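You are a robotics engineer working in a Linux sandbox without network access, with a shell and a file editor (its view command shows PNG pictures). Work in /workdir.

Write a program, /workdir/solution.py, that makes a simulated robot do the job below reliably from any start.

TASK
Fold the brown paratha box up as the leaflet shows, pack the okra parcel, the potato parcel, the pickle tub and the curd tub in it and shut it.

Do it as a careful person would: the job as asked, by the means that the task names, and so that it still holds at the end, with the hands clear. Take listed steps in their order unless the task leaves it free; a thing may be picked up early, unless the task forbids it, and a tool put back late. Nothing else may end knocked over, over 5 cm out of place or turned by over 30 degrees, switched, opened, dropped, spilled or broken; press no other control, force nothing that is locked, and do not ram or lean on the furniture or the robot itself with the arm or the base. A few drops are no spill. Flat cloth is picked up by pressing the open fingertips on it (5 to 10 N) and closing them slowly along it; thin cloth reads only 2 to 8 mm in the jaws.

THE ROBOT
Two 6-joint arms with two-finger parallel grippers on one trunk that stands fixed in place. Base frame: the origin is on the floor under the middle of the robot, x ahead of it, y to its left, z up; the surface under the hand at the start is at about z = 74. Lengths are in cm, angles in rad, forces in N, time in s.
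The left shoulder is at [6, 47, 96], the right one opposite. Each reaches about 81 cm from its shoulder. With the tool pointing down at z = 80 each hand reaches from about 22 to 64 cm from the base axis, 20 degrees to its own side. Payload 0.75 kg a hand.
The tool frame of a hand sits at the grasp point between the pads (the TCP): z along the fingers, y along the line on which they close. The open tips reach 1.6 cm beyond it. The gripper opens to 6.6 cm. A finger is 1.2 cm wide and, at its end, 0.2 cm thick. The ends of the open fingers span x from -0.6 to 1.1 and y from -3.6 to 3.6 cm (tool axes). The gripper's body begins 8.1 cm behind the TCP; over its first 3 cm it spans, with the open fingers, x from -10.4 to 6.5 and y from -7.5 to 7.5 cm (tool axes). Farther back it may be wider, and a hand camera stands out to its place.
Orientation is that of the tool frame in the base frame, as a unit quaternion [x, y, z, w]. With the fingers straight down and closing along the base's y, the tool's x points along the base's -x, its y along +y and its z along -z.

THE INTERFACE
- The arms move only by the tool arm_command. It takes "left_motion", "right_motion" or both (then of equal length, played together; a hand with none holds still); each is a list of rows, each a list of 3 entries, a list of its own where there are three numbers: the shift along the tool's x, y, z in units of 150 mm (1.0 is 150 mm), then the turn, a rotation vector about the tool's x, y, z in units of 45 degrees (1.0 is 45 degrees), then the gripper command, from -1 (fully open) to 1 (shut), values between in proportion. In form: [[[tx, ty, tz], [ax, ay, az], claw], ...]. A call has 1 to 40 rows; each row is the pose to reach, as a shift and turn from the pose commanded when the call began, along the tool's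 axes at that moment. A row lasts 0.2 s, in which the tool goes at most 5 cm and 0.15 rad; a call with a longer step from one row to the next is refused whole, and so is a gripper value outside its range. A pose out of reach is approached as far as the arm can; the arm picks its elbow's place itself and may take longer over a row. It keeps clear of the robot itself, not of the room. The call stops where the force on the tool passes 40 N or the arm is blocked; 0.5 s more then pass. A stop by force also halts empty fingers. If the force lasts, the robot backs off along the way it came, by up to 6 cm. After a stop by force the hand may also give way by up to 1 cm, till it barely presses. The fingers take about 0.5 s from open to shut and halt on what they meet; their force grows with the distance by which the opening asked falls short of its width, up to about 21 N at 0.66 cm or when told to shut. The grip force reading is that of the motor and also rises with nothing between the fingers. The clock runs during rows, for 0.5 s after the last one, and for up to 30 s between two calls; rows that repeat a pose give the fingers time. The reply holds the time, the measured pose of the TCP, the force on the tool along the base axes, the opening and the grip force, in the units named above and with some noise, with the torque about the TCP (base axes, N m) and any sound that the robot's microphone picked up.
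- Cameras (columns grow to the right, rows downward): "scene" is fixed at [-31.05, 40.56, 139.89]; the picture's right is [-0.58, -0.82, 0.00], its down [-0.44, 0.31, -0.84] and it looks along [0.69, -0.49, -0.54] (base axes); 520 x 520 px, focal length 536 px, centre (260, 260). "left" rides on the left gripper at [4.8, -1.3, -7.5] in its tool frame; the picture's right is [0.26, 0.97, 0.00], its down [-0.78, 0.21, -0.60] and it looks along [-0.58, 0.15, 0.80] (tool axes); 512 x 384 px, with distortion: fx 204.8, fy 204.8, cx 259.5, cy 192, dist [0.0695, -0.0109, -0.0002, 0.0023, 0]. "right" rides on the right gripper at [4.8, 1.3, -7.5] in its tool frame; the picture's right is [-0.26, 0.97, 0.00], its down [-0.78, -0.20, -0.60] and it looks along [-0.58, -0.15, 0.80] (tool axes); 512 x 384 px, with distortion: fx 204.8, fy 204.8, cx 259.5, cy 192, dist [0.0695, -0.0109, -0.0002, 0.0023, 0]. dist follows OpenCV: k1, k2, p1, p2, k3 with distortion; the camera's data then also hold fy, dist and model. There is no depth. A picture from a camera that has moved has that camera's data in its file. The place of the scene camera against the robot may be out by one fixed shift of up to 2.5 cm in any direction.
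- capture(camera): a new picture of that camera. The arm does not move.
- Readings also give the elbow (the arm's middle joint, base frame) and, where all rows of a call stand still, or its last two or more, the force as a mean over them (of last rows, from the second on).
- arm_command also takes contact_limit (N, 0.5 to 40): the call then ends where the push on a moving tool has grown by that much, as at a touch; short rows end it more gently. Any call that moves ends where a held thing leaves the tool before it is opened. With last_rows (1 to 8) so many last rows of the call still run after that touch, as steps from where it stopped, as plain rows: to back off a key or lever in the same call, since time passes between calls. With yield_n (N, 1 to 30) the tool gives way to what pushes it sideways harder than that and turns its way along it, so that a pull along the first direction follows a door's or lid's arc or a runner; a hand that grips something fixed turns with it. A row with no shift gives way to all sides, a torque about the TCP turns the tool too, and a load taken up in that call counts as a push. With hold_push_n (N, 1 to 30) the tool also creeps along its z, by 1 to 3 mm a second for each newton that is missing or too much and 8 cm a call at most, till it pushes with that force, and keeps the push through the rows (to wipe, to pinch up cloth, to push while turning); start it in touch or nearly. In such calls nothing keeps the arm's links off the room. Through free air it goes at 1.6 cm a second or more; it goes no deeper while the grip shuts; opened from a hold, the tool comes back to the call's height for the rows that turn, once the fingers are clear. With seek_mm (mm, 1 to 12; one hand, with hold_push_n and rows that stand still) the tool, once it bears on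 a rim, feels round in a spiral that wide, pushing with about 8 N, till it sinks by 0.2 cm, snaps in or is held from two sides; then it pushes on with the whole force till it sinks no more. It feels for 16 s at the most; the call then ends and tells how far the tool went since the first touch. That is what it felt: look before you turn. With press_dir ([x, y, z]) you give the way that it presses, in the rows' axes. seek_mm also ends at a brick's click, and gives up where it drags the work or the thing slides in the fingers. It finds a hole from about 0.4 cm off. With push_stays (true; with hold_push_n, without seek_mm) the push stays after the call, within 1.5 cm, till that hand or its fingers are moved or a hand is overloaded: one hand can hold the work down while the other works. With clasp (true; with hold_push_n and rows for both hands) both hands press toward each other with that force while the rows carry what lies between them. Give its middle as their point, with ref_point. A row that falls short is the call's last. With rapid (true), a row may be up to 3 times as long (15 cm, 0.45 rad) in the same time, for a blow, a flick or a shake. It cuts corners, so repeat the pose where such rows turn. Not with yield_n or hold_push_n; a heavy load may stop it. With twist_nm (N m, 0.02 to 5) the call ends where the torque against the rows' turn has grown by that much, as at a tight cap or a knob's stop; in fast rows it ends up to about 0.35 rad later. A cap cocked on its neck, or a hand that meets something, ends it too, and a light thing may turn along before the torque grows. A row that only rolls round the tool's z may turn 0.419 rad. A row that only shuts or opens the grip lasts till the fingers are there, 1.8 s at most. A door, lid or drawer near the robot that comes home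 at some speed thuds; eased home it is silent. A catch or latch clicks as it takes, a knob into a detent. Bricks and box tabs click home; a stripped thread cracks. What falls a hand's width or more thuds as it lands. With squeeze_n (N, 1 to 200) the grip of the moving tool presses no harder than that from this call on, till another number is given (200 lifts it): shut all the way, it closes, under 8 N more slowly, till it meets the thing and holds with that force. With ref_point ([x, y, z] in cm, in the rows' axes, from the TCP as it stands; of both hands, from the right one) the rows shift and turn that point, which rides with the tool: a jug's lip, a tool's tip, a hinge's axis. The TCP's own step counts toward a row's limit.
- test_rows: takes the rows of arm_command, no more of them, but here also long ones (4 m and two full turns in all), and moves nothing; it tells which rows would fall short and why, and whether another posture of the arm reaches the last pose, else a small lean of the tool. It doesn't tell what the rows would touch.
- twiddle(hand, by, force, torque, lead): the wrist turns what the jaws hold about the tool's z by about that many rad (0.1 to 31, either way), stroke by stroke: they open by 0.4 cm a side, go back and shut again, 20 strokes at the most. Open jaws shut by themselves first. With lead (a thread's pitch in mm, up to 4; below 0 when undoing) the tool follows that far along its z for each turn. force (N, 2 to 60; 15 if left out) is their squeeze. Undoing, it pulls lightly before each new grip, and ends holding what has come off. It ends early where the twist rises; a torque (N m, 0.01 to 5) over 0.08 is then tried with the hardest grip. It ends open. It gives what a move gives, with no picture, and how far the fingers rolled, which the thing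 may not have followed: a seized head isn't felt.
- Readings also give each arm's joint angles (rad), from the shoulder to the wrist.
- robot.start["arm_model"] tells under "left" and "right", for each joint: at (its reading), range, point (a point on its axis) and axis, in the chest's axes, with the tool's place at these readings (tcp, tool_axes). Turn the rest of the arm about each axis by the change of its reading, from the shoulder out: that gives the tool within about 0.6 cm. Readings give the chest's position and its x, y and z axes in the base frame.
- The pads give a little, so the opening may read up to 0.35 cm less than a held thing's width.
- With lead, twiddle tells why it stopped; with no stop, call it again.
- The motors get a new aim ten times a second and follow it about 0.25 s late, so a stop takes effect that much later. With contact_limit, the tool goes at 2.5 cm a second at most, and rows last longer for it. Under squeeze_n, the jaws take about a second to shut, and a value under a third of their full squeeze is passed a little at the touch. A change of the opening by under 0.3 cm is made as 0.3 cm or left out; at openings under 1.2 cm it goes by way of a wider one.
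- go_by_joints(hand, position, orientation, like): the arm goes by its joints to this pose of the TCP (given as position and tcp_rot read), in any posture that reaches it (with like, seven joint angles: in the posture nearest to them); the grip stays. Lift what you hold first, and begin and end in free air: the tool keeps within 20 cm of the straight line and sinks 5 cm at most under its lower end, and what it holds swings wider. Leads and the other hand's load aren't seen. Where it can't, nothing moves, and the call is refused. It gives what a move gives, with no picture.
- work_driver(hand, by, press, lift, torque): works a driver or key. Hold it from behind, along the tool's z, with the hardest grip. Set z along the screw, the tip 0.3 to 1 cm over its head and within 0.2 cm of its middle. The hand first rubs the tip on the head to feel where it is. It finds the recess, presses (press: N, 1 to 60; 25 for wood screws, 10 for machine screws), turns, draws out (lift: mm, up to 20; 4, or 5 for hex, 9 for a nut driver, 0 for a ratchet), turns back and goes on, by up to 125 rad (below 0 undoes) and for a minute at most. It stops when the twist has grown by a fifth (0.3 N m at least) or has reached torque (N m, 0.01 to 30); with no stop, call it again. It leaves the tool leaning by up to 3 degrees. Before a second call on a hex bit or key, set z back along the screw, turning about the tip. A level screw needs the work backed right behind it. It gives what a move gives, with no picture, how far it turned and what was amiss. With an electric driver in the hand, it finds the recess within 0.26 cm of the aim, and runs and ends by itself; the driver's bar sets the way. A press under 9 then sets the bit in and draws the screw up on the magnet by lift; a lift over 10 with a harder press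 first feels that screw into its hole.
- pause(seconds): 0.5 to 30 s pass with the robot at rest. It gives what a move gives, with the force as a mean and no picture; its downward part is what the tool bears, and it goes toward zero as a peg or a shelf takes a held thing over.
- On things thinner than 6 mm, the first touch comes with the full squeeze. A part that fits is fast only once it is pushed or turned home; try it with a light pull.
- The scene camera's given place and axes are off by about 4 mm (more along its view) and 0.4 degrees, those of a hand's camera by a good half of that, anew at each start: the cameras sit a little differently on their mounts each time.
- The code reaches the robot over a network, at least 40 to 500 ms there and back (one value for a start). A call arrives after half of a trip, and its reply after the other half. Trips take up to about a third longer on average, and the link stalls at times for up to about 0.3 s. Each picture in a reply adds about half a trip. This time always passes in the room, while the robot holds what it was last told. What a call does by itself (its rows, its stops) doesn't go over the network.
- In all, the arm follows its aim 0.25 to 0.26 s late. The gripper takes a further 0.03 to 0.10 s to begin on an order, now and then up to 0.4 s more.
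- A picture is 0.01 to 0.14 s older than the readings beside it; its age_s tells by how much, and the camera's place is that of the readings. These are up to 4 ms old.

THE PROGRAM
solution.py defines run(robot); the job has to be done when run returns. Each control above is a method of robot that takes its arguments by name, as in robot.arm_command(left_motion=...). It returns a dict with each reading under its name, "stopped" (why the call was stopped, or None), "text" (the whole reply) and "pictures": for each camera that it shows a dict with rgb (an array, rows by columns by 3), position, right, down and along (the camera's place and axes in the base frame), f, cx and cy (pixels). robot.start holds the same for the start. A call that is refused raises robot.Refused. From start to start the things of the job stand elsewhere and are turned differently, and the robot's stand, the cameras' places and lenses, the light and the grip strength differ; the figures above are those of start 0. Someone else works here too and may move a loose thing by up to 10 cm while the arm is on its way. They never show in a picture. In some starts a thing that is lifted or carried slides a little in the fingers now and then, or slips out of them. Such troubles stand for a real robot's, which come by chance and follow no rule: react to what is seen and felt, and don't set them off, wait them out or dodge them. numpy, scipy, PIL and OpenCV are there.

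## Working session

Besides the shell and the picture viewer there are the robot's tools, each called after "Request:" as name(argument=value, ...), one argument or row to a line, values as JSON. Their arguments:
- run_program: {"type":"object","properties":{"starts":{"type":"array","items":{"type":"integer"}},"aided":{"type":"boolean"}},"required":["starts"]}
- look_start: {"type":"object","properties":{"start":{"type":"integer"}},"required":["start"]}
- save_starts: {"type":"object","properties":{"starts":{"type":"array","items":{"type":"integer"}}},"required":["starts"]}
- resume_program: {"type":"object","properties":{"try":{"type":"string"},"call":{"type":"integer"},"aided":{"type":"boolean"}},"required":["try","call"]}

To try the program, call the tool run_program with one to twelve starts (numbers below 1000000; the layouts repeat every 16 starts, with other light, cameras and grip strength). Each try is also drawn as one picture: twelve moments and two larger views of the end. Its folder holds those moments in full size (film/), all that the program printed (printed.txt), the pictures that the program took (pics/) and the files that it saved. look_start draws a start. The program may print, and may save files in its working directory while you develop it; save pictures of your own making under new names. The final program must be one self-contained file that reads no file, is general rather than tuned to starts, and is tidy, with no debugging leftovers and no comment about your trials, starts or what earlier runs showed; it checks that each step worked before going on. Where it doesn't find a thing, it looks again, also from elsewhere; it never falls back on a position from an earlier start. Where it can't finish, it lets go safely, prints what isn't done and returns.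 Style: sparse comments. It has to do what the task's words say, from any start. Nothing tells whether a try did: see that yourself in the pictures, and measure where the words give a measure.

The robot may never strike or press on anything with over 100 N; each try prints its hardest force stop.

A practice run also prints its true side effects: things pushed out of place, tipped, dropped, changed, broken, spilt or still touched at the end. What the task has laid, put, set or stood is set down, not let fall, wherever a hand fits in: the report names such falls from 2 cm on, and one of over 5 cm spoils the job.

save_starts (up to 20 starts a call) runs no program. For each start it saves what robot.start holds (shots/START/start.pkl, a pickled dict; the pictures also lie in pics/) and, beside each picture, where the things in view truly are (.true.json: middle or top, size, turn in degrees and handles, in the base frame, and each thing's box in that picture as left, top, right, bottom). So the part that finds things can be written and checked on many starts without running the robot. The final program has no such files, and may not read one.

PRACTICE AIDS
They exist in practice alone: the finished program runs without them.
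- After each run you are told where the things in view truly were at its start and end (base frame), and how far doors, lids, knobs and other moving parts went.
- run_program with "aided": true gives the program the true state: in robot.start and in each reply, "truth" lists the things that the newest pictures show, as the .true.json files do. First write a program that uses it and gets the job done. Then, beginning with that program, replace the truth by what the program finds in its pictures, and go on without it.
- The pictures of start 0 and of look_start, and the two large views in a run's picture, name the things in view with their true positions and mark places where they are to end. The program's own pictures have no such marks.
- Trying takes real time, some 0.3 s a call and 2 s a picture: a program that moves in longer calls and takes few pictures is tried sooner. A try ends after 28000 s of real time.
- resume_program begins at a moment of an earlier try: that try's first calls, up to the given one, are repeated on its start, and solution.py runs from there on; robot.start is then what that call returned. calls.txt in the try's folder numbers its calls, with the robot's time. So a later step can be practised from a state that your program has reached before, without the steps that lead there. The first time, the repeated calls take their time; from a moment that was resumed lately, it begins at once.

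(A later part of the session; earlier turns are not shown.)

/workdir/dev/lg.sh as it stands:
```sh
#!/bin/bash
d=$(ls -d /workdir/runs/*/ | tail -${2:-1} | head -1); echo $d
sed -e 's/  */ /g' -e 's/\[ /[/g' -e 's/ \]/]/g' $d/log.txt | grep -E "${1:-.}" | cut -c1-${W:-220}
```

```bash
cd /workdir; W=190 dev/lg.sh '^(SEE|PLAN|BALK|TAKE|BEND|CK|FAIL|END|CAL)|heard|stopped'
```

```text
/workdir/runs/064_start1/
CAL 36 16 True worst 5.2 prior 3.6
CAL 38 17 True worst 5.2 prior 3.7
CAL 40 18 True worst 5.2 prior 3.7
SEE 40 calibrated [32.28 -30.] 6 err [-0.22 0.1] -0.0 
CK 1 call 40 t 74 real 120 next sides
PLAN 40 fold the left side here (20, 2) slack 2.0 room 4.7
SEE 43 r share 1.00 [32.35 -30.13] 6 err [-0.15 -0.03] 0.1 
TAKE 51 left side rest 0 inside 1.1 depth 0.19 skew 20
56 t100.8 r 4 at [41.18 -26.65 76.87] err [-0.29 0.06 -0.43] [-1.1 0.5 1.] F [0.4 -0.3 4.1] gap 5.18 0.0 stopped in row 4 (right hand): the held thing left the tool; the commanded pose is no
BEND 57 to 60
SEE 62 r share 1.00 [31.64 -30.32] 6 err [-0.16 -0.12] -0.1 ls=27/22
PLAN 62 fold the left side here (20, 2) slack 2.0 room 5.1
TAKE 67 left side rest 27 inside 2.1 depth 2.33 skew 20
75 t127.4 r 4 at [39.37 -27.24 77.33] err [1.06 -0.06 1.13] [-1.8 -1.3 1.] F [-1.4 0. 2.6] gap 4.0 0.8 stopped in row 1 (right hand): the force on the tool passed its limit at 47 N (the read
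BEND 75 to 111
SEE 80 r share 0.88 [29.88 -30.81] 7 err [-0.02 -0.11] 0.4 ls=39/35
PLAN 80 fold the left side here (20, 2) slack 2.0 room 5.4
TAKE 86 left side rest 39 inside 2.7 depth 3.29 skew 20
BEND 96 to 156
SEE 101 r share 0.95 [30.03 -30.54] 7 err [0.93 0.06] 0.2 ls=92/81
PLAN 101 fold the right side here (-20, -5) slack -5.5 room -4.3 -> [40. -30.5 -4.01] (0, 0, 1)
SEE 115 r share 1.00 [39.71 -30.36] -5 err [-0.29 0.14] 0.1 ls=81/81
TAKE 124 right side rest 0 inside 0.9 depth 0.10 skew 0
129 t203.1 r 3 at [30.37 -27.28 76.9] err [-0.13 -0.12 -0.41] [0.4 1. -0.7] F [0.5 -0.5 3.4] gap 4.86 0.1 stopped in row 3 (right hand): the held thing left the tool; the commanded pose is n
BEND 130 to 57
SEE 135 r share 0.96 [39.85 -30.7] -6 err [-0.45 -0.1] 0.1 rs=27/20
PLAN 135 fold the right side here (0, 2) slack 2.0 room 3.3
TAKE 140 right side rest 27 inside 2.0 depth 2.29 skew 0
145 t226.1 r 4 at [31.43 -27.45 76.9] err [-0.62 0.03 -0.13] [0.8 2.3 -0.3] F [-0.5 -0.5 4.4] gap 4.67 2.9 stopped in row 4 (right hand): the held thing left the tool; the commanded pose is 
BEND 152 to 159
SEE 157 r share 0.94 [41.05 -30.78] -6 err [-0.45 -0.08] -0.4 rs=35/29
PLAN 157 fold the right side here (0, 2) slack 2.0 room 2.0
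TAKE 162 right side rest 35 inside 2.2 depth 2.88 skew 0
172 t269.1 r 4 at [34.68 -27.78 75.35] err [-0.18 -0.11 -0.28] [0.6 2.2 -1.3] F [1.8 0.9 -1.3] gap 0.8 33.0 stopped in row 4 (right hand): the held thing left the tool; the commanded pose is
174 t272.2 r 1 at [34.75 -27.73 75.31] err [-0.14 -0.05 -0.29] [0.3 2. -1.4] F [2.6 0.9 2.1] gap 0.77 16.9 stopped in row 1 (right hand): the held thing left the tool; the commanded pose is 
BEND 175 to 158
SEE 180 r share 0.98 [40.84 -30.41] -5 err [-0.36 -0.01] -0.3 rs=85/88 rfe=3/-20 rbe=0/-21
CK 2 call 180 t 281 real 572 next ears
PLAN 180 turn in the right front ear here (0, 1) slack 2.0 room 2.4
SEE 182 r share 0.97 [40.9 -30.2] -5 err [-0.3 0.2] -0.1 rs=81/88 rfe=2/-20 rbe=0/-21
189 t294.0 r 6 at [34.41 -19.86 75.7] err [-0.77 1. -0.16] [-0.6 -0.3 24.3] F [-0.9 -1.4 1.2] gap 4.77 1.2 stopped in row 2 (right hand): the force on the tool passed its limit at 40 N (the 
SEE 196 r share 1.00 [38.14 -32.23] -21 err [-0.66 0.17] -0.8 rfe=75/76 rbe=0/-14
SEE 198 r share 0.95 [38.32 -32.4] -20 err [-0.48 -0.] 0.1 rfe=74/76 rbe=4/-14
SEE 200 r share 1.00 [38.61 -32.27] -20 err [-0.19 0.13] 0.2 rbe=4/-14
PLAN 200 turn in the left back ear here (0, 1) slack 2.0 room 0.2
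SEE 202 r share 1.00 [38.56 -32.32] -20 err [-0.24 0.08] 0.4 rbe=4/-14
SEE 215 r share 0.91 [38.62 -32.57] -21 err [-0.38 -0.17] 0.7 lbe=76/74 rbe=4/-15
PLAN 215 turn in the left front ear here (0, 1) slack 1.1 room -0.2
SEE 217 r share 0.98 [38.89 -32.32] -22 err [-0.11 0.08] -0.1 rbe=1/-15
SEE 232 r share 0.96 [40.69 -34.55] -5 err [-0.01 0.35] -0.2 lfe=72/69 rbe=1/-15
PLAN 232 turn in the right back ear here (0, 1) slack 0.8 room 2.6
SEE 234 r share 0.93 [40.5 -34.75] -5 err [-0.2 0.15] -0.4 rbe=-0/-16
243 t397.9 r 12 at [32.61 -40.92 75.67] err [-0.19 -0.12 -0.06] [0.2 0. -1.7] F [2.2 -0.4 2.5] gap 0.77 0.1 stopped in row 12 (right hand): the held thing left the tool; the commanded pose i
SEE 249 r share 0.93 [37.64 -33.76] 7 err [-0.36 0.14] -0.2 rbe=79/77
SEE 251 r share 0.99 [37.65 -33.8] 7 err [-0.35 0.1] -0.3 rbe=78/77
SEE 253 r share 0.94 [37.63 -33.69] 7 err [-0.37 0.21] -0.2 
CK 3 call 253 t 416 real 881 next inner_wall
PLAN 253 fold the inner wall here (0, -2) slack 2.0 room 2.1
SEE 255 r share 0.97 [37.82 -33.62] 7 err [-0.18 0.28] 0.0 
TAKE 264 inner wall rest 0 inside 0.9 depth 0.15 skew 0
BEND 269 to 57
SEE 274 r share 0.97 [38.06 -34.14] 8 err [-0.04 0.26] 0.6 iw=17/17
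PLAN 274 fold the inner wall here (0, -2) slack 2.0 room 1.4
TAKE 280 inner wall rest 17 inside 1.6 depth 1.62 skew 0
BEND 286 to 80
SEE 291 r share 0.99 [38.16 -35.28] 8 err [-0.04 0.32] 0.4 iw=33/32
PLAN 291 fold the inner wall here (0, -2) slack 2.0 room 1.2
TAKE 297 inner wall rest 33 inside 2.3 depth 2.95 skew 0
BEND 307 to 150
SEE 312 r share 0.92 [38.39 -35.8] 8 err [-0.01 0.4] 0.3 iw=82/81
CK 4 call 312 t 498 real 1073 next front_wall
PLAN 312 fold the front wall here (0, -2) slack 2.0 room 1.2
SEE 314 r share 0.98 [38.4 -36.01] 8 err [-0. 0.19] 0.4 
TAKE 325 front wall rest 3 inside 0.7 depth 0.43 skew 0
BEND 330 to 57
331 t521.2 r 4 at [35.06 -26.19 77.28] err [-0.2 -0.46 -0.7] [0.6 0.8 -0.2] F [1. 1.1 2.5] gap 5.66 0.0 stopped in row 2 (right hand): the force on the tool passed its limit at 40 N (the rea
BALK 331 [' File "solution.py", line 1012, in do', ' self.move(k.pose(-1, along, 0.3, lean, self.rig.gap(self.hand)), k.pose(-1, along, 0.5, lean, FULL_GAP), step=0.35, squeeze_n=200)', ' ~~
PLAN 333 fold the front wall here (0, -2) slack 2.0 room 1.2
SEE 335 r share 0.98 [38.55 -37.54] 9 err [0.05 0.26] -0.4 fw=15/20 iw=91/82
TAKE 340 front wall rest 15 inside 1.0 depth 1.50 skew 0
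BEND 344 to 63
SEE 348 r share 0.99 [38.54 -38.08] 9 err [-0.06 0.12] 0.3 fw=23/28 iw=90/82
PLAN 348 fold the front wall here (0, -2) slack 2.0 room 1.6
TAKE 356 front wall rest 23 inside 1.3 depth 2.32 skew 0
BEND 360 to 71
SEE 365 r share 0.98 [38.69 -39.59] 9 err [-0.01 0.11] 0.5 fw=38/43 iw=77/70
PLAN 365 fold the front wall here (0, -2) slack 2.0 room 2.1
TAKE 369 front wall rest 38 inside 2.0 depth 3.51 skew 0
BEND 374 to 92
SEE 379 r share 0.98 [38.71 -39.84] 10 err [-0.19 0.46] 0.6 fw=52/50 iw=68/67 lfe=68/76
CK 5 call 379 t 588 real 1264 next roll
PLAN 379 roll the front wall over and latch it here (-25, 12) slack -9.0 room 2.1 -> [33. -20. 4.01] (0, 0, 1)
SEE 382 r share 1.00 [38.78 -40.58] 10 err [-0.12 -0.28] 0.7 lfe=69/76
SEE 393 r share 0.95 [32.96 -19.68] 3 err [-0.04 0.02] 0.2 fw=52/46 ls=81/80 lfe=69/78
SEE 399 l share 0.93 [32.95 -19.23] 3 err [-0.15 0.37] 0.4 fw=44/46 wt=30/1 iw=42/67 lfe=69/78 rfe=82/76
BALK 421 [' File "solution.py", line 949, in carry_out', ' work.do(*option)', ' ~~~~~~~^^^^^^^^^', ' File "solution.py", line 1198, in do']
PLAN 425 roll the front wall over and latch it here (-33, 12) slack 0.3 room 3.1
SEE 428 r share 0.99 [33.15 -19.78] 3 err [0.05 -0.08] -0.0 fw=44/50 wt=30/2 iw=43/83 lfe=69/80
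SEE 435 l share 0.95 [33.02 -19.32] 3 err [-0.28 0.28] 0.2 fw=47/49 wt=28/2 iw=60/82 lfe=69/80
457 t696.2 l 3 at [31.19 -10.12 76.76] err [0.23 0.49 -0.4] [0.3 -0.9 1.5] F [0.7 -2.2 0.4] gap 1.82 1.8 stopped in row 3 (left hand): the held thing left the tool; the commanded pose is now
SEE 481 r share 0.96 [34.25 -20.97] 6 err [-0.05 0.13] -0.4 fw=92/50 wt=26/29 iw=54/81 lfe=69/82
PLAN 481 roll the front wall over and latch it here (-33, 12) slack -1.8 room 4.1 -> [38. -18.5 -28.08] (0, 0, 1)
SEE 483 r share 0.79 [33.92 -18.78] 6 err [-0.38 2.32] 0.1 fw=88/50 iw=54/81 lfe=70/82
SEE 496 r share 0.93 [37.01 -20.66] -28 err [0.11 -0.06] -0.4 fw=89/49 iw=54/80 ls=86/82 lfe=70/81
PLAN 496 roll the front wall over and latch it here (-33, 12) slack -0.4 room 4.1 -> [38. -18.5 -28.08] (0, 0, 1)
SEE 498 r share 0.87 [37.27 -21.82] -28 err [0.37 -1.22] 0.4 fw=87/49 iw=55/80 ls=95/82 lfe=72/81
SEE 508 r share 0.93 [38.02 -18.61] -26 err [0.12 -0.01] -0.0 fw=87/54 iw=55/79 ls=86/82 lfe=72/82
SEE 513 l share 0.94 [37.94 -18.36] -25 err [0.04 0.24] 1.0 fw=55/55 wt=39/28 iw=69/78 lfe=72/83
534 t814.3 l 3 at [40.59 -9.37 76.7] err [0.03 0.19 -0.45] [1.1 -0.1 0.] F [-2.4 6.1 0.3] gap 1.79 1.9 stopped in row 3 (left hand): the held thing left the tool; the commanded pose is now t
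547 t830.0 r 2 at [48.88 -13.23 80.41] err [0. 0.08 -0.43] [1.2 0.2 -0.3] F [5. 1.6 31.9] gap 0.0 25.0 heard: click, click | [38.1, -18.4, 74.2] -26 fw=90 iw=92 lbe=72 lfe=90 ls=89 rbe=76 rf
SEE 555 r share 0.98 [37.86 -18.35] -26 err [-0.24 0.15] 0.1 fw=89/90 wt=90/87 iw=91/92 lfe=72/90 rfe=82/90
CK 6 call 555 t 842 real 1837 next lid_flaps
PLAN 555 fold the left lid wing here (20, 2) slack 1.3 room 2.3
SEE 557 r share 1.00 [38.1 -18.64] -27 err [-0. -0.14] -0.7 lfe=72/90 rfe=82/90
TAKE 566 left lid wing rest 0 inside 1.3 depth -0.04 skew 20
BEND 571 to 60
SEE 576 r share 1.00 [39.89 -19.] -28 err [0.09 -0.2] -1.0 lfe=72/90 llw=3/0 rfe=82/90
PLAN 576 fold the left lid wing here (10, 2) slack 1.5 room 1.3
TAKE 586 left lid wing rest 0 inside 1.7 depth 0.07 skew 10
BEND 592 to 66
SEE 597 r share 0.98 [40.25 -19.] -26 err [0.05 -0.2] -0.3 l=-5/0 lfe=74/90 llw=2/0 rfe=82/90
PLAN 597 fold the left lid wing here (20, 0) slack 2.0 room 1.1
TAKE 605 left lid wing rest 0 inside 1.7 depth 0.12 skew 20
BEND 611 to 66
SEE 616 r share 1.00 [40.24 -18.77] -26 err [-0.06 -0.07] -0.6 lfe=74/90 llw=24/25 rfe=82/90
PLAN 616 fold the left lid wing here (20, 0) slack 2.0 room 1.2
TAKE 621 left lid wing rest 24 inside 2.4 depth 1.81 skew 20
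632 t950.9 r 4 at [34.7 -44.78 75.45] err [0.47 0.01 -0.17] [-1.4 0.2 2.] F [-1.8 0.4 10.8] gap 1.09 5.6 stopped in row 3 (right hand): the force on the tool passed its limit at 47 N (the re
BEND 632 to 144
SEE 637 r share 1.00 [40.56 -19.13] -27 err [-0.14 -0.13] -0.3 lfe=74/90 llw=80/80 rfe=82/90
PLAN 637 fold the left lid wing here (10, 0) slack 1.2 room 0.7
TAKE 643 left lid wing rest 80 inside 4.3 depth 4.46 skew 10
BEND 651 to 173
SEE 656 r share 1.00 [40.87 -19.24] -28 err [-0.23 -0.24] 0.2 l=-6/0 lfe=76/90 llw=91/98 rfe=82/90
PLAN 656 fold the lid flap here (10, 0) slack 1.6 room 0.3
SEE 658 r share 1.00 [40.69 -18.99] -27 err [-0.41 0.01] 1.2 lfe=76/90 rfe=82/90
TAKE 664 lid flap rest 5 inside 1.4 depth 0.44 skew 10
669 t1007.8 r 4 at [25.36 -49.79 76.76] err [-0.18 -0.38 -0.34] [-0.5 0.4 -0.1] F [0.8 1.8 7.1] gap 4.32 0.0 stopped in row 4 (right hand): the held thing left the tool; the commanded pose i
BEND 671 to 68
SEE 676 r share 1.00 [40.25 -19.32] -26 err [-0.75 0.08] 1.3 lf=26/19 lfe=76/90 rfe=82/90
PLAN 676 fold the lid flap here (10, 0) slack 2.0 room -0.9 -> [40. -20. -8.02] (0, 0, 1)
SEE 678 r share 0.96 [40.98 -19.97] -25 err [-0.02 -0.57] 1.6 lf=26/19 ls=95/89 lfe=79/90 rfe=82/90
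SEE 693 r share 1.00 [39.78 -19.59] -8 err [-0.42 0.01] -0.1 lf=26/19 ls=95/90 lfe=79/90 rfe=82/90
TAKE 700 lid flap rest 26 inside 2.4 depth 1.93 skew 0
708 t1062.1 r 3 at [35.43 -51.97 77.09] err [-0.32 -1.07 0.72] [-2.1 0.4 -1.3] F [-1.6 4.1 12.1] gap 3.07 8.9 stopped in row 3 (right hand): the force on the tool passed its limit at 44 N (t
BEND 708 to 110
SEE 713 r share 1.00 [39.82 -18.23] -9 err [-0.48 -0.03] 0.4 lf=42/36 lfe=79/90 rfe=82/90
PLAN 713 fold the lid flap here (0, 0) slack 2.0 room 3.5
TAKE 721 lid flap rest 42 inside 3.1 depth 2.97 skew 0
BEND 728 to 120
SEE 733 r share 0.87 [39.9 -18.92] -8 err [-0.7 -2.02] -0.0 lf=92/62 lfe=79/90 rfe=82/90
PLAN 733 fold the right lid wing here (20, 2) slack 0.3 room 3.7
SEE 735 r share 0.86 [40.19 -16.74] -8 err [-0.41 0.16] 0.1 lf=89/62 lfe=79/90 rfe=82/90
TAKE 745 right lid wing rest 0 inside 1.6 depth 0.02 skew 20
BEND 751 to 63
SEE 756 r share 0.95 [39.83 -16.81] -8 err [-0.37 -0.01] 0.5 lf=70/61 lfe=79/90 rfe=82/90 rlw=28/27
PLAN 756 fold the right lid wing here (10, 2) slack 0.7 room 2.3
TAKE 761 right lid wing rest 28 inside 2.2 depth 2.03 skew 10
BEND 774 to 175
SEE 779 r share 1.00 [39.42 -16.23] -7 err [-0.38 0.17] -0.4 lfe=81/90 rfe=84/90 rlw=84/90
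PLAN 779 fold the right lid wing here (0, 2) slack 0.2 room 1.9
TAKE 784 right lid wing rest 84 inside 4.3 depth 4.51 skew 0
BEND 792 to 174
SEE 797 r share 0.99 [39.07 -16.25] -7 err [-0.33 0.05] 0.1 lfe=82/90 rlw=84/99
PLAN 797 fold the right lid wing here (10, 2) slack 0.2 room 2.1
TAKE 803 right lid wing rest 84 inside 4.1 depth 4.56 skew 10
BEND 811 to 174
SEE 816 r share 1.00 [38.69 -16.] -7 err [-0.31 0.2] 0.0 fw=95/90 lfe=83/90 rlw=85/102
PLAN 816 fold the right lid wing here (20, 2) slack 0.0 room 1.8 -> [40. -17. 4.01] (0, 0, 1)
SEE 818 r share 0.95 [39.52 -16.45] -6 err [0.52 -0.25] 0.6 ls=98/90 lfe=84/90 rs=84/89 rlw=85/102
SEE 831 r share 1.00 [39.89 -16.6] 4 err [-0.41 0.1] -0.1 fw=96/90 ls=94/91 lfe=84/90 llw=92/98 rlw=85/102
TAKE 836 right lid wing rest 85 inside 4.5 depth 4.59 skew 0
BEND 844 to 175
SEE 849 r share 1.00 [39.28 -16.48] 4 err [-0.32 0.22] 0.0 fw=96/90 lf=66/61 rlw=85/103
PLAN 849 fold the right lid wing here (0, 0) slack 1.8 room 2.8
TAKE 853 right lid wing rest 85 inside 4.4 depth 4.58 skew 0
BEND 861 to 172
SEE 866 r share 1.00 [38.25 -16.43] 5 err [-0.35 0.17] -0.2 fw=96/90 lf=67/60 rlw=104/103
CK 7 call 866 t 1297 real 2825 next back_ears
PLAN 866 set the back ears square here (-25, -12, 25) slack 0.8 room 2.5
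SEE 868 r share 0.99 [38.24 -16.44] 5 err [-0.36 0.16] 0.2 fw=96/90 wt=81/86 lf=68/60
SEE 876 r share 0.99 [38.32 -16.35] 5 err [-0.28 0.25] 0.0 fw=96/90 l=6/0 lf=69/60 lbe=72/72 rbe=75/75
SEE 889 r share 1.00 [38.36 -16.5] 5 err [-0.24 0.1] 0.1 fw=96/90 lf=70/60 lbe=91/89 rbe=91/90
CK 8 call 889 t 1340 real 2915 next back_wall
PLAN 889 raise the back wall here (-25, 0) slack 0.7 room 2.6
SEE 900 r share 1.00 [38.36 -16.44] 5 err [-0.24 0.06] -0.0 fw=96/90 bw=-3/0 l=5/-0 lf=71/60
SEE 915 r share 1.00 [38.35 -16.51] 5 err [-0.35 0.09] 0.1 fw=96/90 bw=18/18 l=-3/-2 lf=61/62
CK 9 call 915 t 1381 real 2994 next 
END ok
```

```bash
cd /workdir/runs; for d in 063_* ; do echo $d $(stat -c %y $d/p0002.pkl $d/p0040.pkl $d/film.png 2>/dev/null | cut -c12-19); done; for d in 041_* ; do echo $d $(ls -tr $d/p*.pkl | sed -n '1p;$p' | xargs stat -c %y | cut -c12-19); done; nproc; free -g; ls 064_start1 | head -20; sed -n '1,12p' 064_start1/calls.txt; cd 064_start1; stat -c '%n %y' p0043.pkl p0062.pkl p0080.pkl p0196.pkl p0198.pkl p0200.pkl p0202.pkl p0249.pkl p0251.pkl p0253.pkl p0255.pkl| cut -c1-33; du -sh /workdir/runs; df -h /workdir | tail -1
```

```text
063_start0 11:59:11 12:01:15 00:00:00
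063_start13 11:59:45 12:01:52 00:00:00
063_start2 11:59:43 12:01:48 00:00:00
063_start3 11:59:45 12:01:36 00:00:00
063_start4 11:59:43 12:01:57 00:00:00
063_start5 11:59:11 12:01:17 00:00:00
063_start7 11:59:10 12:01:07 00:00:00
063_start8 11:59:12 12:01:27 00:00:00
041_start1 08:34:42 08:35:38
041_start12 08:34:42 08:36:07
041_start2 08:34:42 08:35:43
041_start5 08:34:43 08:35:36
2
               total        used        free      shared  buff/cache   available
Mem:               3           0           3           0           0           3
Swap:              0           0           0
calls.txt
ck1.pkl
ck2.pkl
ck3.pkl
ck4.pkl
ck5.pkl
ck6.pkl
ck7.pkl
ck8.pkl
ck9.pkl
film
film.png
log.txt
p0001.pkl
p0002.pkl
p0005.pkl
p0007.pkl
p0009.pkl
p0011.pkl
p0013.pkl
1 0.1 s capture
2 0.4 s capture
3 3.5 s arm_command
4 5.2 s arm_command
5 5.4 s capture
6 9.6 s arm_command
7 9.8 s capture
8 12.2 s arm_command
9 12.4 s capture
10 18.6 s arm_command
11 18.8 s capture
12 22.8 s arm_command
p0043.pkl 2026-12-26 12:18:22.559
p0062.pkl 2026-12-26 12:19:22.711
p0080.pkl 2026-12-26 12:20:23.115
p0196.pkl 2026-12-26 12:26:55.519
p0198.pkl 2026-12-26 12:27:01.003
p0200.pkl 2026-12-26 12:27:05.949
p0202.pkl 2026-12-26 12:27:10.197
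p0249.pkl 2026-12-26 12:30:38.248
p0251.pkl 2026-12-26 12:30:44.069
p0253.pkl 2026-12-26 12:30:48.866
p0255.pkl 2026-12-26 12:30:54.038
911M	/workdir/runs
/dev/vda        252G  2.4G   79G   3% /
```

```bash
cd /workdir; W=150 dev/lg.sh '^(4[1-9]|[5-7][0-9]|80|1[3-5][0-9]) ' | sed -e 's/stopped in row/STOP/' | cut -d'|' -f1,2
```

```text
/workdir/runs/064_start1/
41 t78.7 l 15 at [29.76 38.04 101.95] err [-0.24 0.04 -0.05] [-0.7 0.4 0.4] F [0.7 0.1 -3.4] gap 6.59 0.1 | [32.5, -30.1, 74.1] 6 
42 t82.4 r 15 at [42.7 -26.22 89.45] err [0.14 0.25 -0.04] [0.1 -0.1 0.4] F [-4.1 -2. -0.3] gap 6.59 0.1 | [32.5, -30.1, 74.1] 6 
44 t84.7 r 5 at [44.27 -26.41 76.14] err [0.4 0.04 0.07] [0.4 -0.6 -0.4] F [-1.9 -1.1 2.8] gap 6.59 0.0 | [32.5, -30.1, 74.1] 6 
45 t85.6 r 1 at [43.63 -26.52 75.95] err [-0.24 -0.06 -0.12] [-0.9 0.4 0.1] F [2.3 2.1 -1.6] gap 6.59 0.0 | [32.5, -30.1, 74.1] 6 
46 t86.4 r 1 at [43.74 -26.46 75.78] err [-0.13 -0.01 -0.29] [0.2 0.6 -0.] F [4. 2.7 -2.7] gap 6.59 0.0 | [32.5, -30.1, 74.1] 6 
47 t87.3 r 1 at [43.8 -26.56 75.9] err [-0.08 -0.1 -0.16] [-0.2 0.1 -0.1] F [2. 2.3 -3.1] gap 6.59 0.1 | [32.5, -30.1, 74.1] 6 
48 t88.4 r 2 at [43.92 -26.37 75.48] err [0.06 0.09 -0.06] [0.2 -0.5 0.] F [-3.5 -1.9 1.2] gap 6.59 0.1 | [32.5, -30.1, 74.1] 6 
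49 t89.5 r 2 at [43.93 -26.37 75.36] err [0.07 0.08 -0.17] [0. -0.4 0.] F [-0.8 -1.1 9.1] gap 6.56 0.0 | [32.5, -30.1, 74.1] 6 
50 t90.4 r 1 at [43.9 -26.36 75.36] err [0.06 0.1 -0.19] [0.1 -0.6 0.5] F [3.1 2.9 14.6] gap 6.56 0.0 | [32.5, -30.1, 74.1] 6 
51 t91.7 r 3 at [43.74 -26.36 75.38] err [0.03 0.11 -0.17] [0. -0.4 0.6] F [6.6 4.5 12.3] gap 6.21 7.2 | [32.5, -30.1, 74.1] 6 
52 t93.2 r 4 at [43.33 -26.45 75.82] err [-0.2 0.04 -0.19] [0.1 -0. 0.5] F [8.8 4.8 16.6] gap 6.18 8.8 | [32.4, -30.2, 74.1] 6 ls=10
53 t95.2 r 4 at [42.87 -26.48 76.32] err [-0.27 0.05 -0.16] [0.4 -0.1 0.6] F [8.6 2.7 20.6] gap 6.11 8.2 | [32.4, -30.2, 74.1] 6 ls=23
54 t96.8 r 4 at [42.38 -26.54 76.71] err [-0.28 0.05 -0.16] [0.2 0. 0.8] F [3.7 0.9 23.7] gap 5.98 9.2 | [32.4, -30.2, 74.1] 6 ls=35
55 t98.8 r 4 at [41.78 -26.57 76.99] err [-0.3 0.07 -0.15] [-0.3 -0.1 0.9] F [7.9 3.1 16.9] gap 5.7 7.8 | [32.3, -30.2, 74.1] 6 ls=47
56 t100.8 r 4 at [41.18 -26.65 76.87] err [-0.29 0.06 -0.43] [-1.1 0.5 1.] F [0.4 -0.3 4.1] gap 5.18 0.0 STOP 4 (right hand): the held thing
57 t101.7 r 1 at [40.92 -26.74 76.63] err [-0.55 -0.03 -0.67] [-0.7 0.8 1.3] F [8.3 2.7 23.4] gap 4.54 0.1 | [32.1, -30.3, 74.1] 6 ls=22
58 t103.6 r 6 at [41.41 -26.67 77.88] err [-0.2 0.03 -0.05] [-0.1 0.4 0.1] F [-1.7 0.2 -2.9] gap 6.56 0.0 | [31.8, -30.2, 74.5] 5 2 bw=2 ls=22
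59 t106.9 r 13 at [43.71 -26.49 83.17] err [-0.33 -0.06 -0.32] [0.1 0.6 0.2] F [-0.5 0.2 -3.1] gap 6.53 0.2 | [31.8, -30.2, 74.1] 6 ls=22
60 t107.7 r 1 at [43.67 -26.55 84.79] err [-0.37 -0.11 -0.21] [0.2 0.7 0.1] F [1. 0.5 -2.9] gap 6.53 0.0 | [31.8, -30.2, 74.1] 6 ls=22
61 t108.8 r 2 at [42.21 -26.83 89.13] err [-0.42 -0.24 -0.36] [-0.1 1. 0.3] F [3.5 4.2 -2.2] gap 6.53 0.1 | [31.8, -30.2, 74.1] 6 ls=22
63 t111.2 r 5 at [42.99 -26.73 76.33] err [-0.22 -0.05 0.04] [0.1 -0.1 0.] F [-0.4 -1. 1.6] gap 6.53 0.0 | [31.8, -30.2, 74.1] 6 ls=22
64 t112.5 r 3 at [41.88 -26.8 75.85] err [-0.23 -0.01 -0.24] [0.2 0. -0.] F [3.7 3.2 -3.1] gap 6.56 0.0 | [31.1, -30.3, 74.1] 7 ls=21
65 t113.4 r 1 at [41.98 -26.77 76.16] err [-0.13 0.03 0.07] [-0.1 0.1 -0.2] F [0. 1.1 -3.] gap 6.53 0.1 | [31.1, -30.4, 74.1] 7 ls=21
66 t114.5 r 2 at [41.94 -26.69 75.95] err [0.01 0.13 0.29] [0.5 -0.4 -0.3] F [-0.3 0. 1.4] gap 6.53 0.1 | [31.1, -30.4, 74.1] 7 ls=21
67 t115.5 r 2 at [41.72 -26.78 75.51] err [-0.21 0.03 -0.15] [0.2 -0. -0.3] F [1.2 0.2 4.5] gap 6.53 0.0 | [31.1, -30.4, 74.1] 7 ls=21
68 t117.0 r 4 at [41.32 -26.89 75.86] err [-0.18 -0.03 -0.18] [0.1 -0. -0.1] F [9.6 4.9 16.] gap 6.27 8.7 | [30.9, -30.4, 74.1] 7 ls=30
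69 t118.5 r 4 at [40.94 -26.94 76.26] err [-0.14 -0.04 -0.17] [0.4 0.1 0.2] F [7.8 2.1 17.5] gap 6.05 6.8 | [30.9, -30.4, 74.1] 7 ls=41
70 t120.0 r 4 at [40.64 -26.98 76.55] err [0.04 -0.02 -0.17] [0.3 0.3 0.5] F [8.1 2.1 20.6] gap 5.7 6.7 | [30.9, -30.4, 74.1] 7 ls=51
71 t121.5 r 4 at [40.27 -26.97 76.74] err [0.21 0.04 -0.16] [0.2 0.5 0.5] F [8.9 1.3 17.8] gap 5.38 6.9 | [30.8, -30.4, 74.1] 7 ls=60
72 t123.0 r 4 at [39.82 -27.11 76.81] err [0.33 -0.05 -0.16] [-0. -0.2 0.6] F [9.6 3. 23.5] gap 4.86 8.3 | [30.5, -30.5, 74.1] 7 ls=67
73 t124.4 r 4 at [39.41 -27.26 76.78] err [0.47 -0.14 -0.13] [-1. -0.3 0.7] F [5.5 0.3 27.8] gap 4.51 12.1 | [29.9, -30.7, 74.1] 7 ls=69
74 t126.5 r 4 at [39.34 -27.32 77.01] err [0.7 -0.17 0.43] [-1.5 -1. 0.8] F [2.4 -0.7 36.3] gap 4.03 20.5 | [29.9, -30.7, 74.1] 7 ls=72
75 t127.4 r 4 at [39.37 -27.24 77.33] err [1.06 -0.06 1.13] [-1.8 -1.3 1.] F [-1.4 0. 2.6] gap 4.0 0.8 STOP 1 (right hand): the force on the
76 t129.5 r 7 at [40.04 -27.02 77.45] err [-0.12 -0.02 -0.53] [-0.3 0.9 0.1] F [-0.5 -0.8 -3.3] gap 6.5 0.0 | [29.9, -30.6, 74.1] 7 ls=36
77 t132.8 r 13 at [42.51 -26.91 82.85] err [-0.25 -0.18 -0.64] [-0.4 1.1 -0.2] F [0.9 0.4 -3.1] gap 6.5 0.2 | [29.9, -30.7, 74.1] 7 ls=35
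78 t133.6 r 1 at [42.49 -26.93 84.35] err [-0.27 -0.2 -0.65] [-0.2 1.2 -0.1] F [0.6 0.3 -3.2] gap 6.5 0.0 | [29.9, -30.7, 74.1] 7 ls=35
79 t134.7 r 2 at [41.69 -27. 88.85] err [-0.25 -0.19 -0.64] [0. 0.9 0.1] F [1.9 0.9 -2.1] gap 6.5 0.1 | [29.9, -30.7, 74.1] 7 ls=35
130 t204.0 r 1 at [30.41 -27.28 76.85] err [-0.1 -0.12 -0.46] [0.3 0.8 -0.7] F [-2.5 0.1 12.] gap 4.74 0.0 | [39.9, -30.5, 74.1] -5 lbe=-3 lfe=-3 ls=8
131 t205.6 r 5 at [29.58 -27.08 78.33] err [-0.21 0.02 0.35] [0.5 0.6 0.1] F [4.6 2.5 -3.6] gap 6.53 0.1 | [39.7, -30.2, 75.2] -4 2 lbe=-3 lfe=-3 ls=8
132 t208.9 r 13 at [27.31 -27.03 83.95] err [0.04 -0.14 0.4] [0.3 -0.8 0.2] F [-0.5 0.1 -2.6] gap 6.53 0.0 | [40.3, -30.6, 74.1] -6 lbe=-3 lfe=-3 ls=8
133 t209.9 r 1 at [27.28 -27.05 85.46] err [0.02 -0.16 0.46] [0.4 -0.8 -0.3] F [0.6 -0.2 -2.9] gap 6.53 0.0 | [40.3, -30.6, 74.1] -6 lbe=-3 lfe=-3 ls=
134 t211.0 r 2 at [29.25 -27.35 89.93] err [-0.11 -0.29 0.38] [0.4 -1. 0.3] F [-0.2 0.4 -3.2] gap 6.53 0.1 | [40.3, -30.6, 74.1] -6 lbe=-3 lfe=-3 ls=8
136 t213.4 r 5 at [28.32 -27.04 76.7] err [0.04 0.06 0.35] [0.4 -0.8 0.1] F [-0.5 1. 1.2] gap 6.53 0.0 | [40.3, -30.6, 74.1] -6 lbe=-3 lfe=-3 ls=80 rs
137 t214.3 r 1 at [28.26 -27.15 76.29] err [-0.02 -0.05 -0.06] [-0. 0.4 -0.1] F [-2.7 -2.4 1.7] gap 6.53 0.0 | [40.3, -30.6, 74.1] -6 lbe=-3 lfe=-3 ls
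138 t215.6 r 3 at [29.51 -27.2 76.14] err [0.14 0.01 -0.01] [0.1 0.2 -0.] F [-3.1 -1.8 1.7] gap 6.53 0.1 | [40.5, -30.7, 74.1] -6 lbe=-3 lfe=-3 ls=80 
139 t216.6 r 2 at [29.74 -27.18 75.64] err [0.18 0.04 -0.08] [0.1 0.1 0.5] F [-1.7 -0.9 1.5] gap 6.53 0.0 | [40.7, -30.7, 74.1] -6 lbe=-3 lfe=-3 ls=80
140 t217.7 r 2 at [29.76 -27.17 75.6] err [0.21 0.06 -0.12] [0.1 0.1 0.3] F [-1.5 -0.3 12.] gap 6.53 0.1 | [40.7, -30.7, 74.1] -6 lbe=-3 lfe=-3 ls=80 
141 t219.7 r 4 at [30.07 -27.22 75.99] err [0.08 0.05 -0.13] [0.5 0.4 0.2] F [-4. -0.6 23.2] gap 6.37 8.1 | [40.7, -30.7, 74.1] -6 lbe=-3 lfe=-3 ls=80
142 t221.2 r 4 at [30.5 -27.28 76.39] err [0.09 0.04 -0.11] [0.7 0.6 -0.] F [-2.4 0.6 24.3] gap 6.18 7.1 | [40.7, -30.7, 74.1] -6 lbe=-3 lfe=-3 ls=80 
143 t222.7 r 4 at [30.87 -27.33 76.69] err [-0.05 0.03 -0.1] [0.7 1.1 -0.2] F [-5.7 -0.5 26.] gap 5.76 6.5 | [40.7, -30.7, 74.1] -6 lbe=-3 lfe=-3 ls=8
144 t224.1 r 4 at [31.3 -27.4 76.87] err [-0.17 0.02 -0.1] [0.9 1.4 -0.4] F [-6.6 -2.4 28.5] gap 5.44 7.3 | [40.7, -30.7, 74.1] -6 lbe=-3 lfe=-3 ls=80
145 t226.1 r 4 at [31.43 -27.45 76.9] err [-0.62 0.03 -0.13] [0.8 2.3 -0.3] F [-0.5 -0.5 4.4] gap 4.67 2.9 STOP 4 (right hand): the held thi
146 t227.0 r 1 at [31.47 -27.45 76.81] err [-0.58 0.03 -0.22] [0.7 2.5 -0.3] F [-8.6 -1.7 26.1] gap 4.64 2.1 | [41.5, -30.9, 74.1] -6 lbe=-3 lfe=-3 ls
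147 t228.5 r 4 at [31.88 -27.51 76.63] err [-0.71 0.02 -0.32] [0.2 2.5 -0.4] F [-7.9 -1. 24.5] gap 4.19 0.1 | [41.5, -30.9, 74.1] -6 lbe=-3 lfe=-3 ls=
148 t230.0 r 4 at [32.06 -27.57 76.36] err [-0.83 0. -0.25] [0.3 2.9 -0.5] F [-7.3 2. 27.3] gap 3.52 0.1 | [41.4, -30.9, 74.1] -6 lbe=-3 lfe=-3 ls=80 
149 t231.9 r 4 at [32.48 -27.67 75.83] err [-0.75 -0.07 -0.41] [0.3 3.1 -0.3] F [-4.5 2.1 23.7] gap 2.18 0.1 | [41.4, -30.9, 74.1] -6 lbe=-3 lfe=-3 ls
150 t233.4 r 4 at [32.67 -27.7 75.5] err [-0.91 -0.06 -0.34] [0.2 3.1 -0.3] F [-6.1 -1.6 27.4] gap 1.28 0.1 | [41.4, -30.9, 74.1] -6 lbe=-3 lfe=-3 ls=
151 t235.1 r 4 at [32.78 -27.72 75.4] err [-0.93 -0.07 -0.29] [0.1 3.3 -0.2] F [-4. 0. 26.5] gap 1.06 0.0 | [41.4, -30.9, 74.1] -6 lbe=-3 lfe=-3 ls=80
152 t237.2 r 4 at [32.86 -27.73 75.27] err [-0.96 -0.07 -0.3] [0.2 3.4 -0.1] F [-6.5 0.1 29.5] gap 0.77 0.1 | [41.4, -30.9, 74.1] -6 lbe=-3 lfe=-3 ls=
153 t240.3 r 12 at [31.03 -27.22 77.88] err [-0.03 0.16 -0.17] [0.6 0.8 -0.5] F [4.6 2. -4.] gap 6.56 0.5 | [41.3, -30.6, 74.3] -6 1 lbe=-3 lfe=-3 ls=
154 t243.1 r 11 at [28.31 -27.17 83.51] err [-0.02 -0.07 -0.04] [-0.3 0.5 -0.2] F [2.5 2.5 -1.8] gap 6.56 0.0 | [41.5, -30.7, 74.1] -6 lbe=-3 lfe=-3 l
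155 t244.0 r 1 at [28.36 -27.13 85.09] err [0.03 -0.03 0.09] [-0.3 0.3 0.1] F [-0.4 0.5 -3.6] gap 6.56 0.0 | [41.5, -30.7, 74.1] -6 lbe=-3 lfe=-3 ls=8
156 t245.1 r 2 at [29.61 -27.36 89.71] err [0.06 -0.13 0.16] [-0.3 0.3 0.7] F [-0.3 -0.4 -3.1] gap 6.56 0.1 | [41.5, -30.7, 74.1] -6 lbe=-3 lfe=-3 ls=
158 t247.6 r 5 at [30.06 -27.28 76.44] err [0.2 -0.17 0.09] [-0.1 -0.2 -0.4] F [0.8 1.7 1.2] gap 6.56 0.1 | [41.5, -30.7, 74.1] -6 lbe=-3 lfe=-3 ls=80
159 t248.4 r 1 at [29.82 -27.12 76.21] err [-0.03 -0.01 -0.14] [0. 0.3 -0.4] F [-1.3 -0.6 0.9] gap 6.56 0.0 | [41.5, -30.7, 74.1] -6 lbe=-3 lfe=-3 ls=
```

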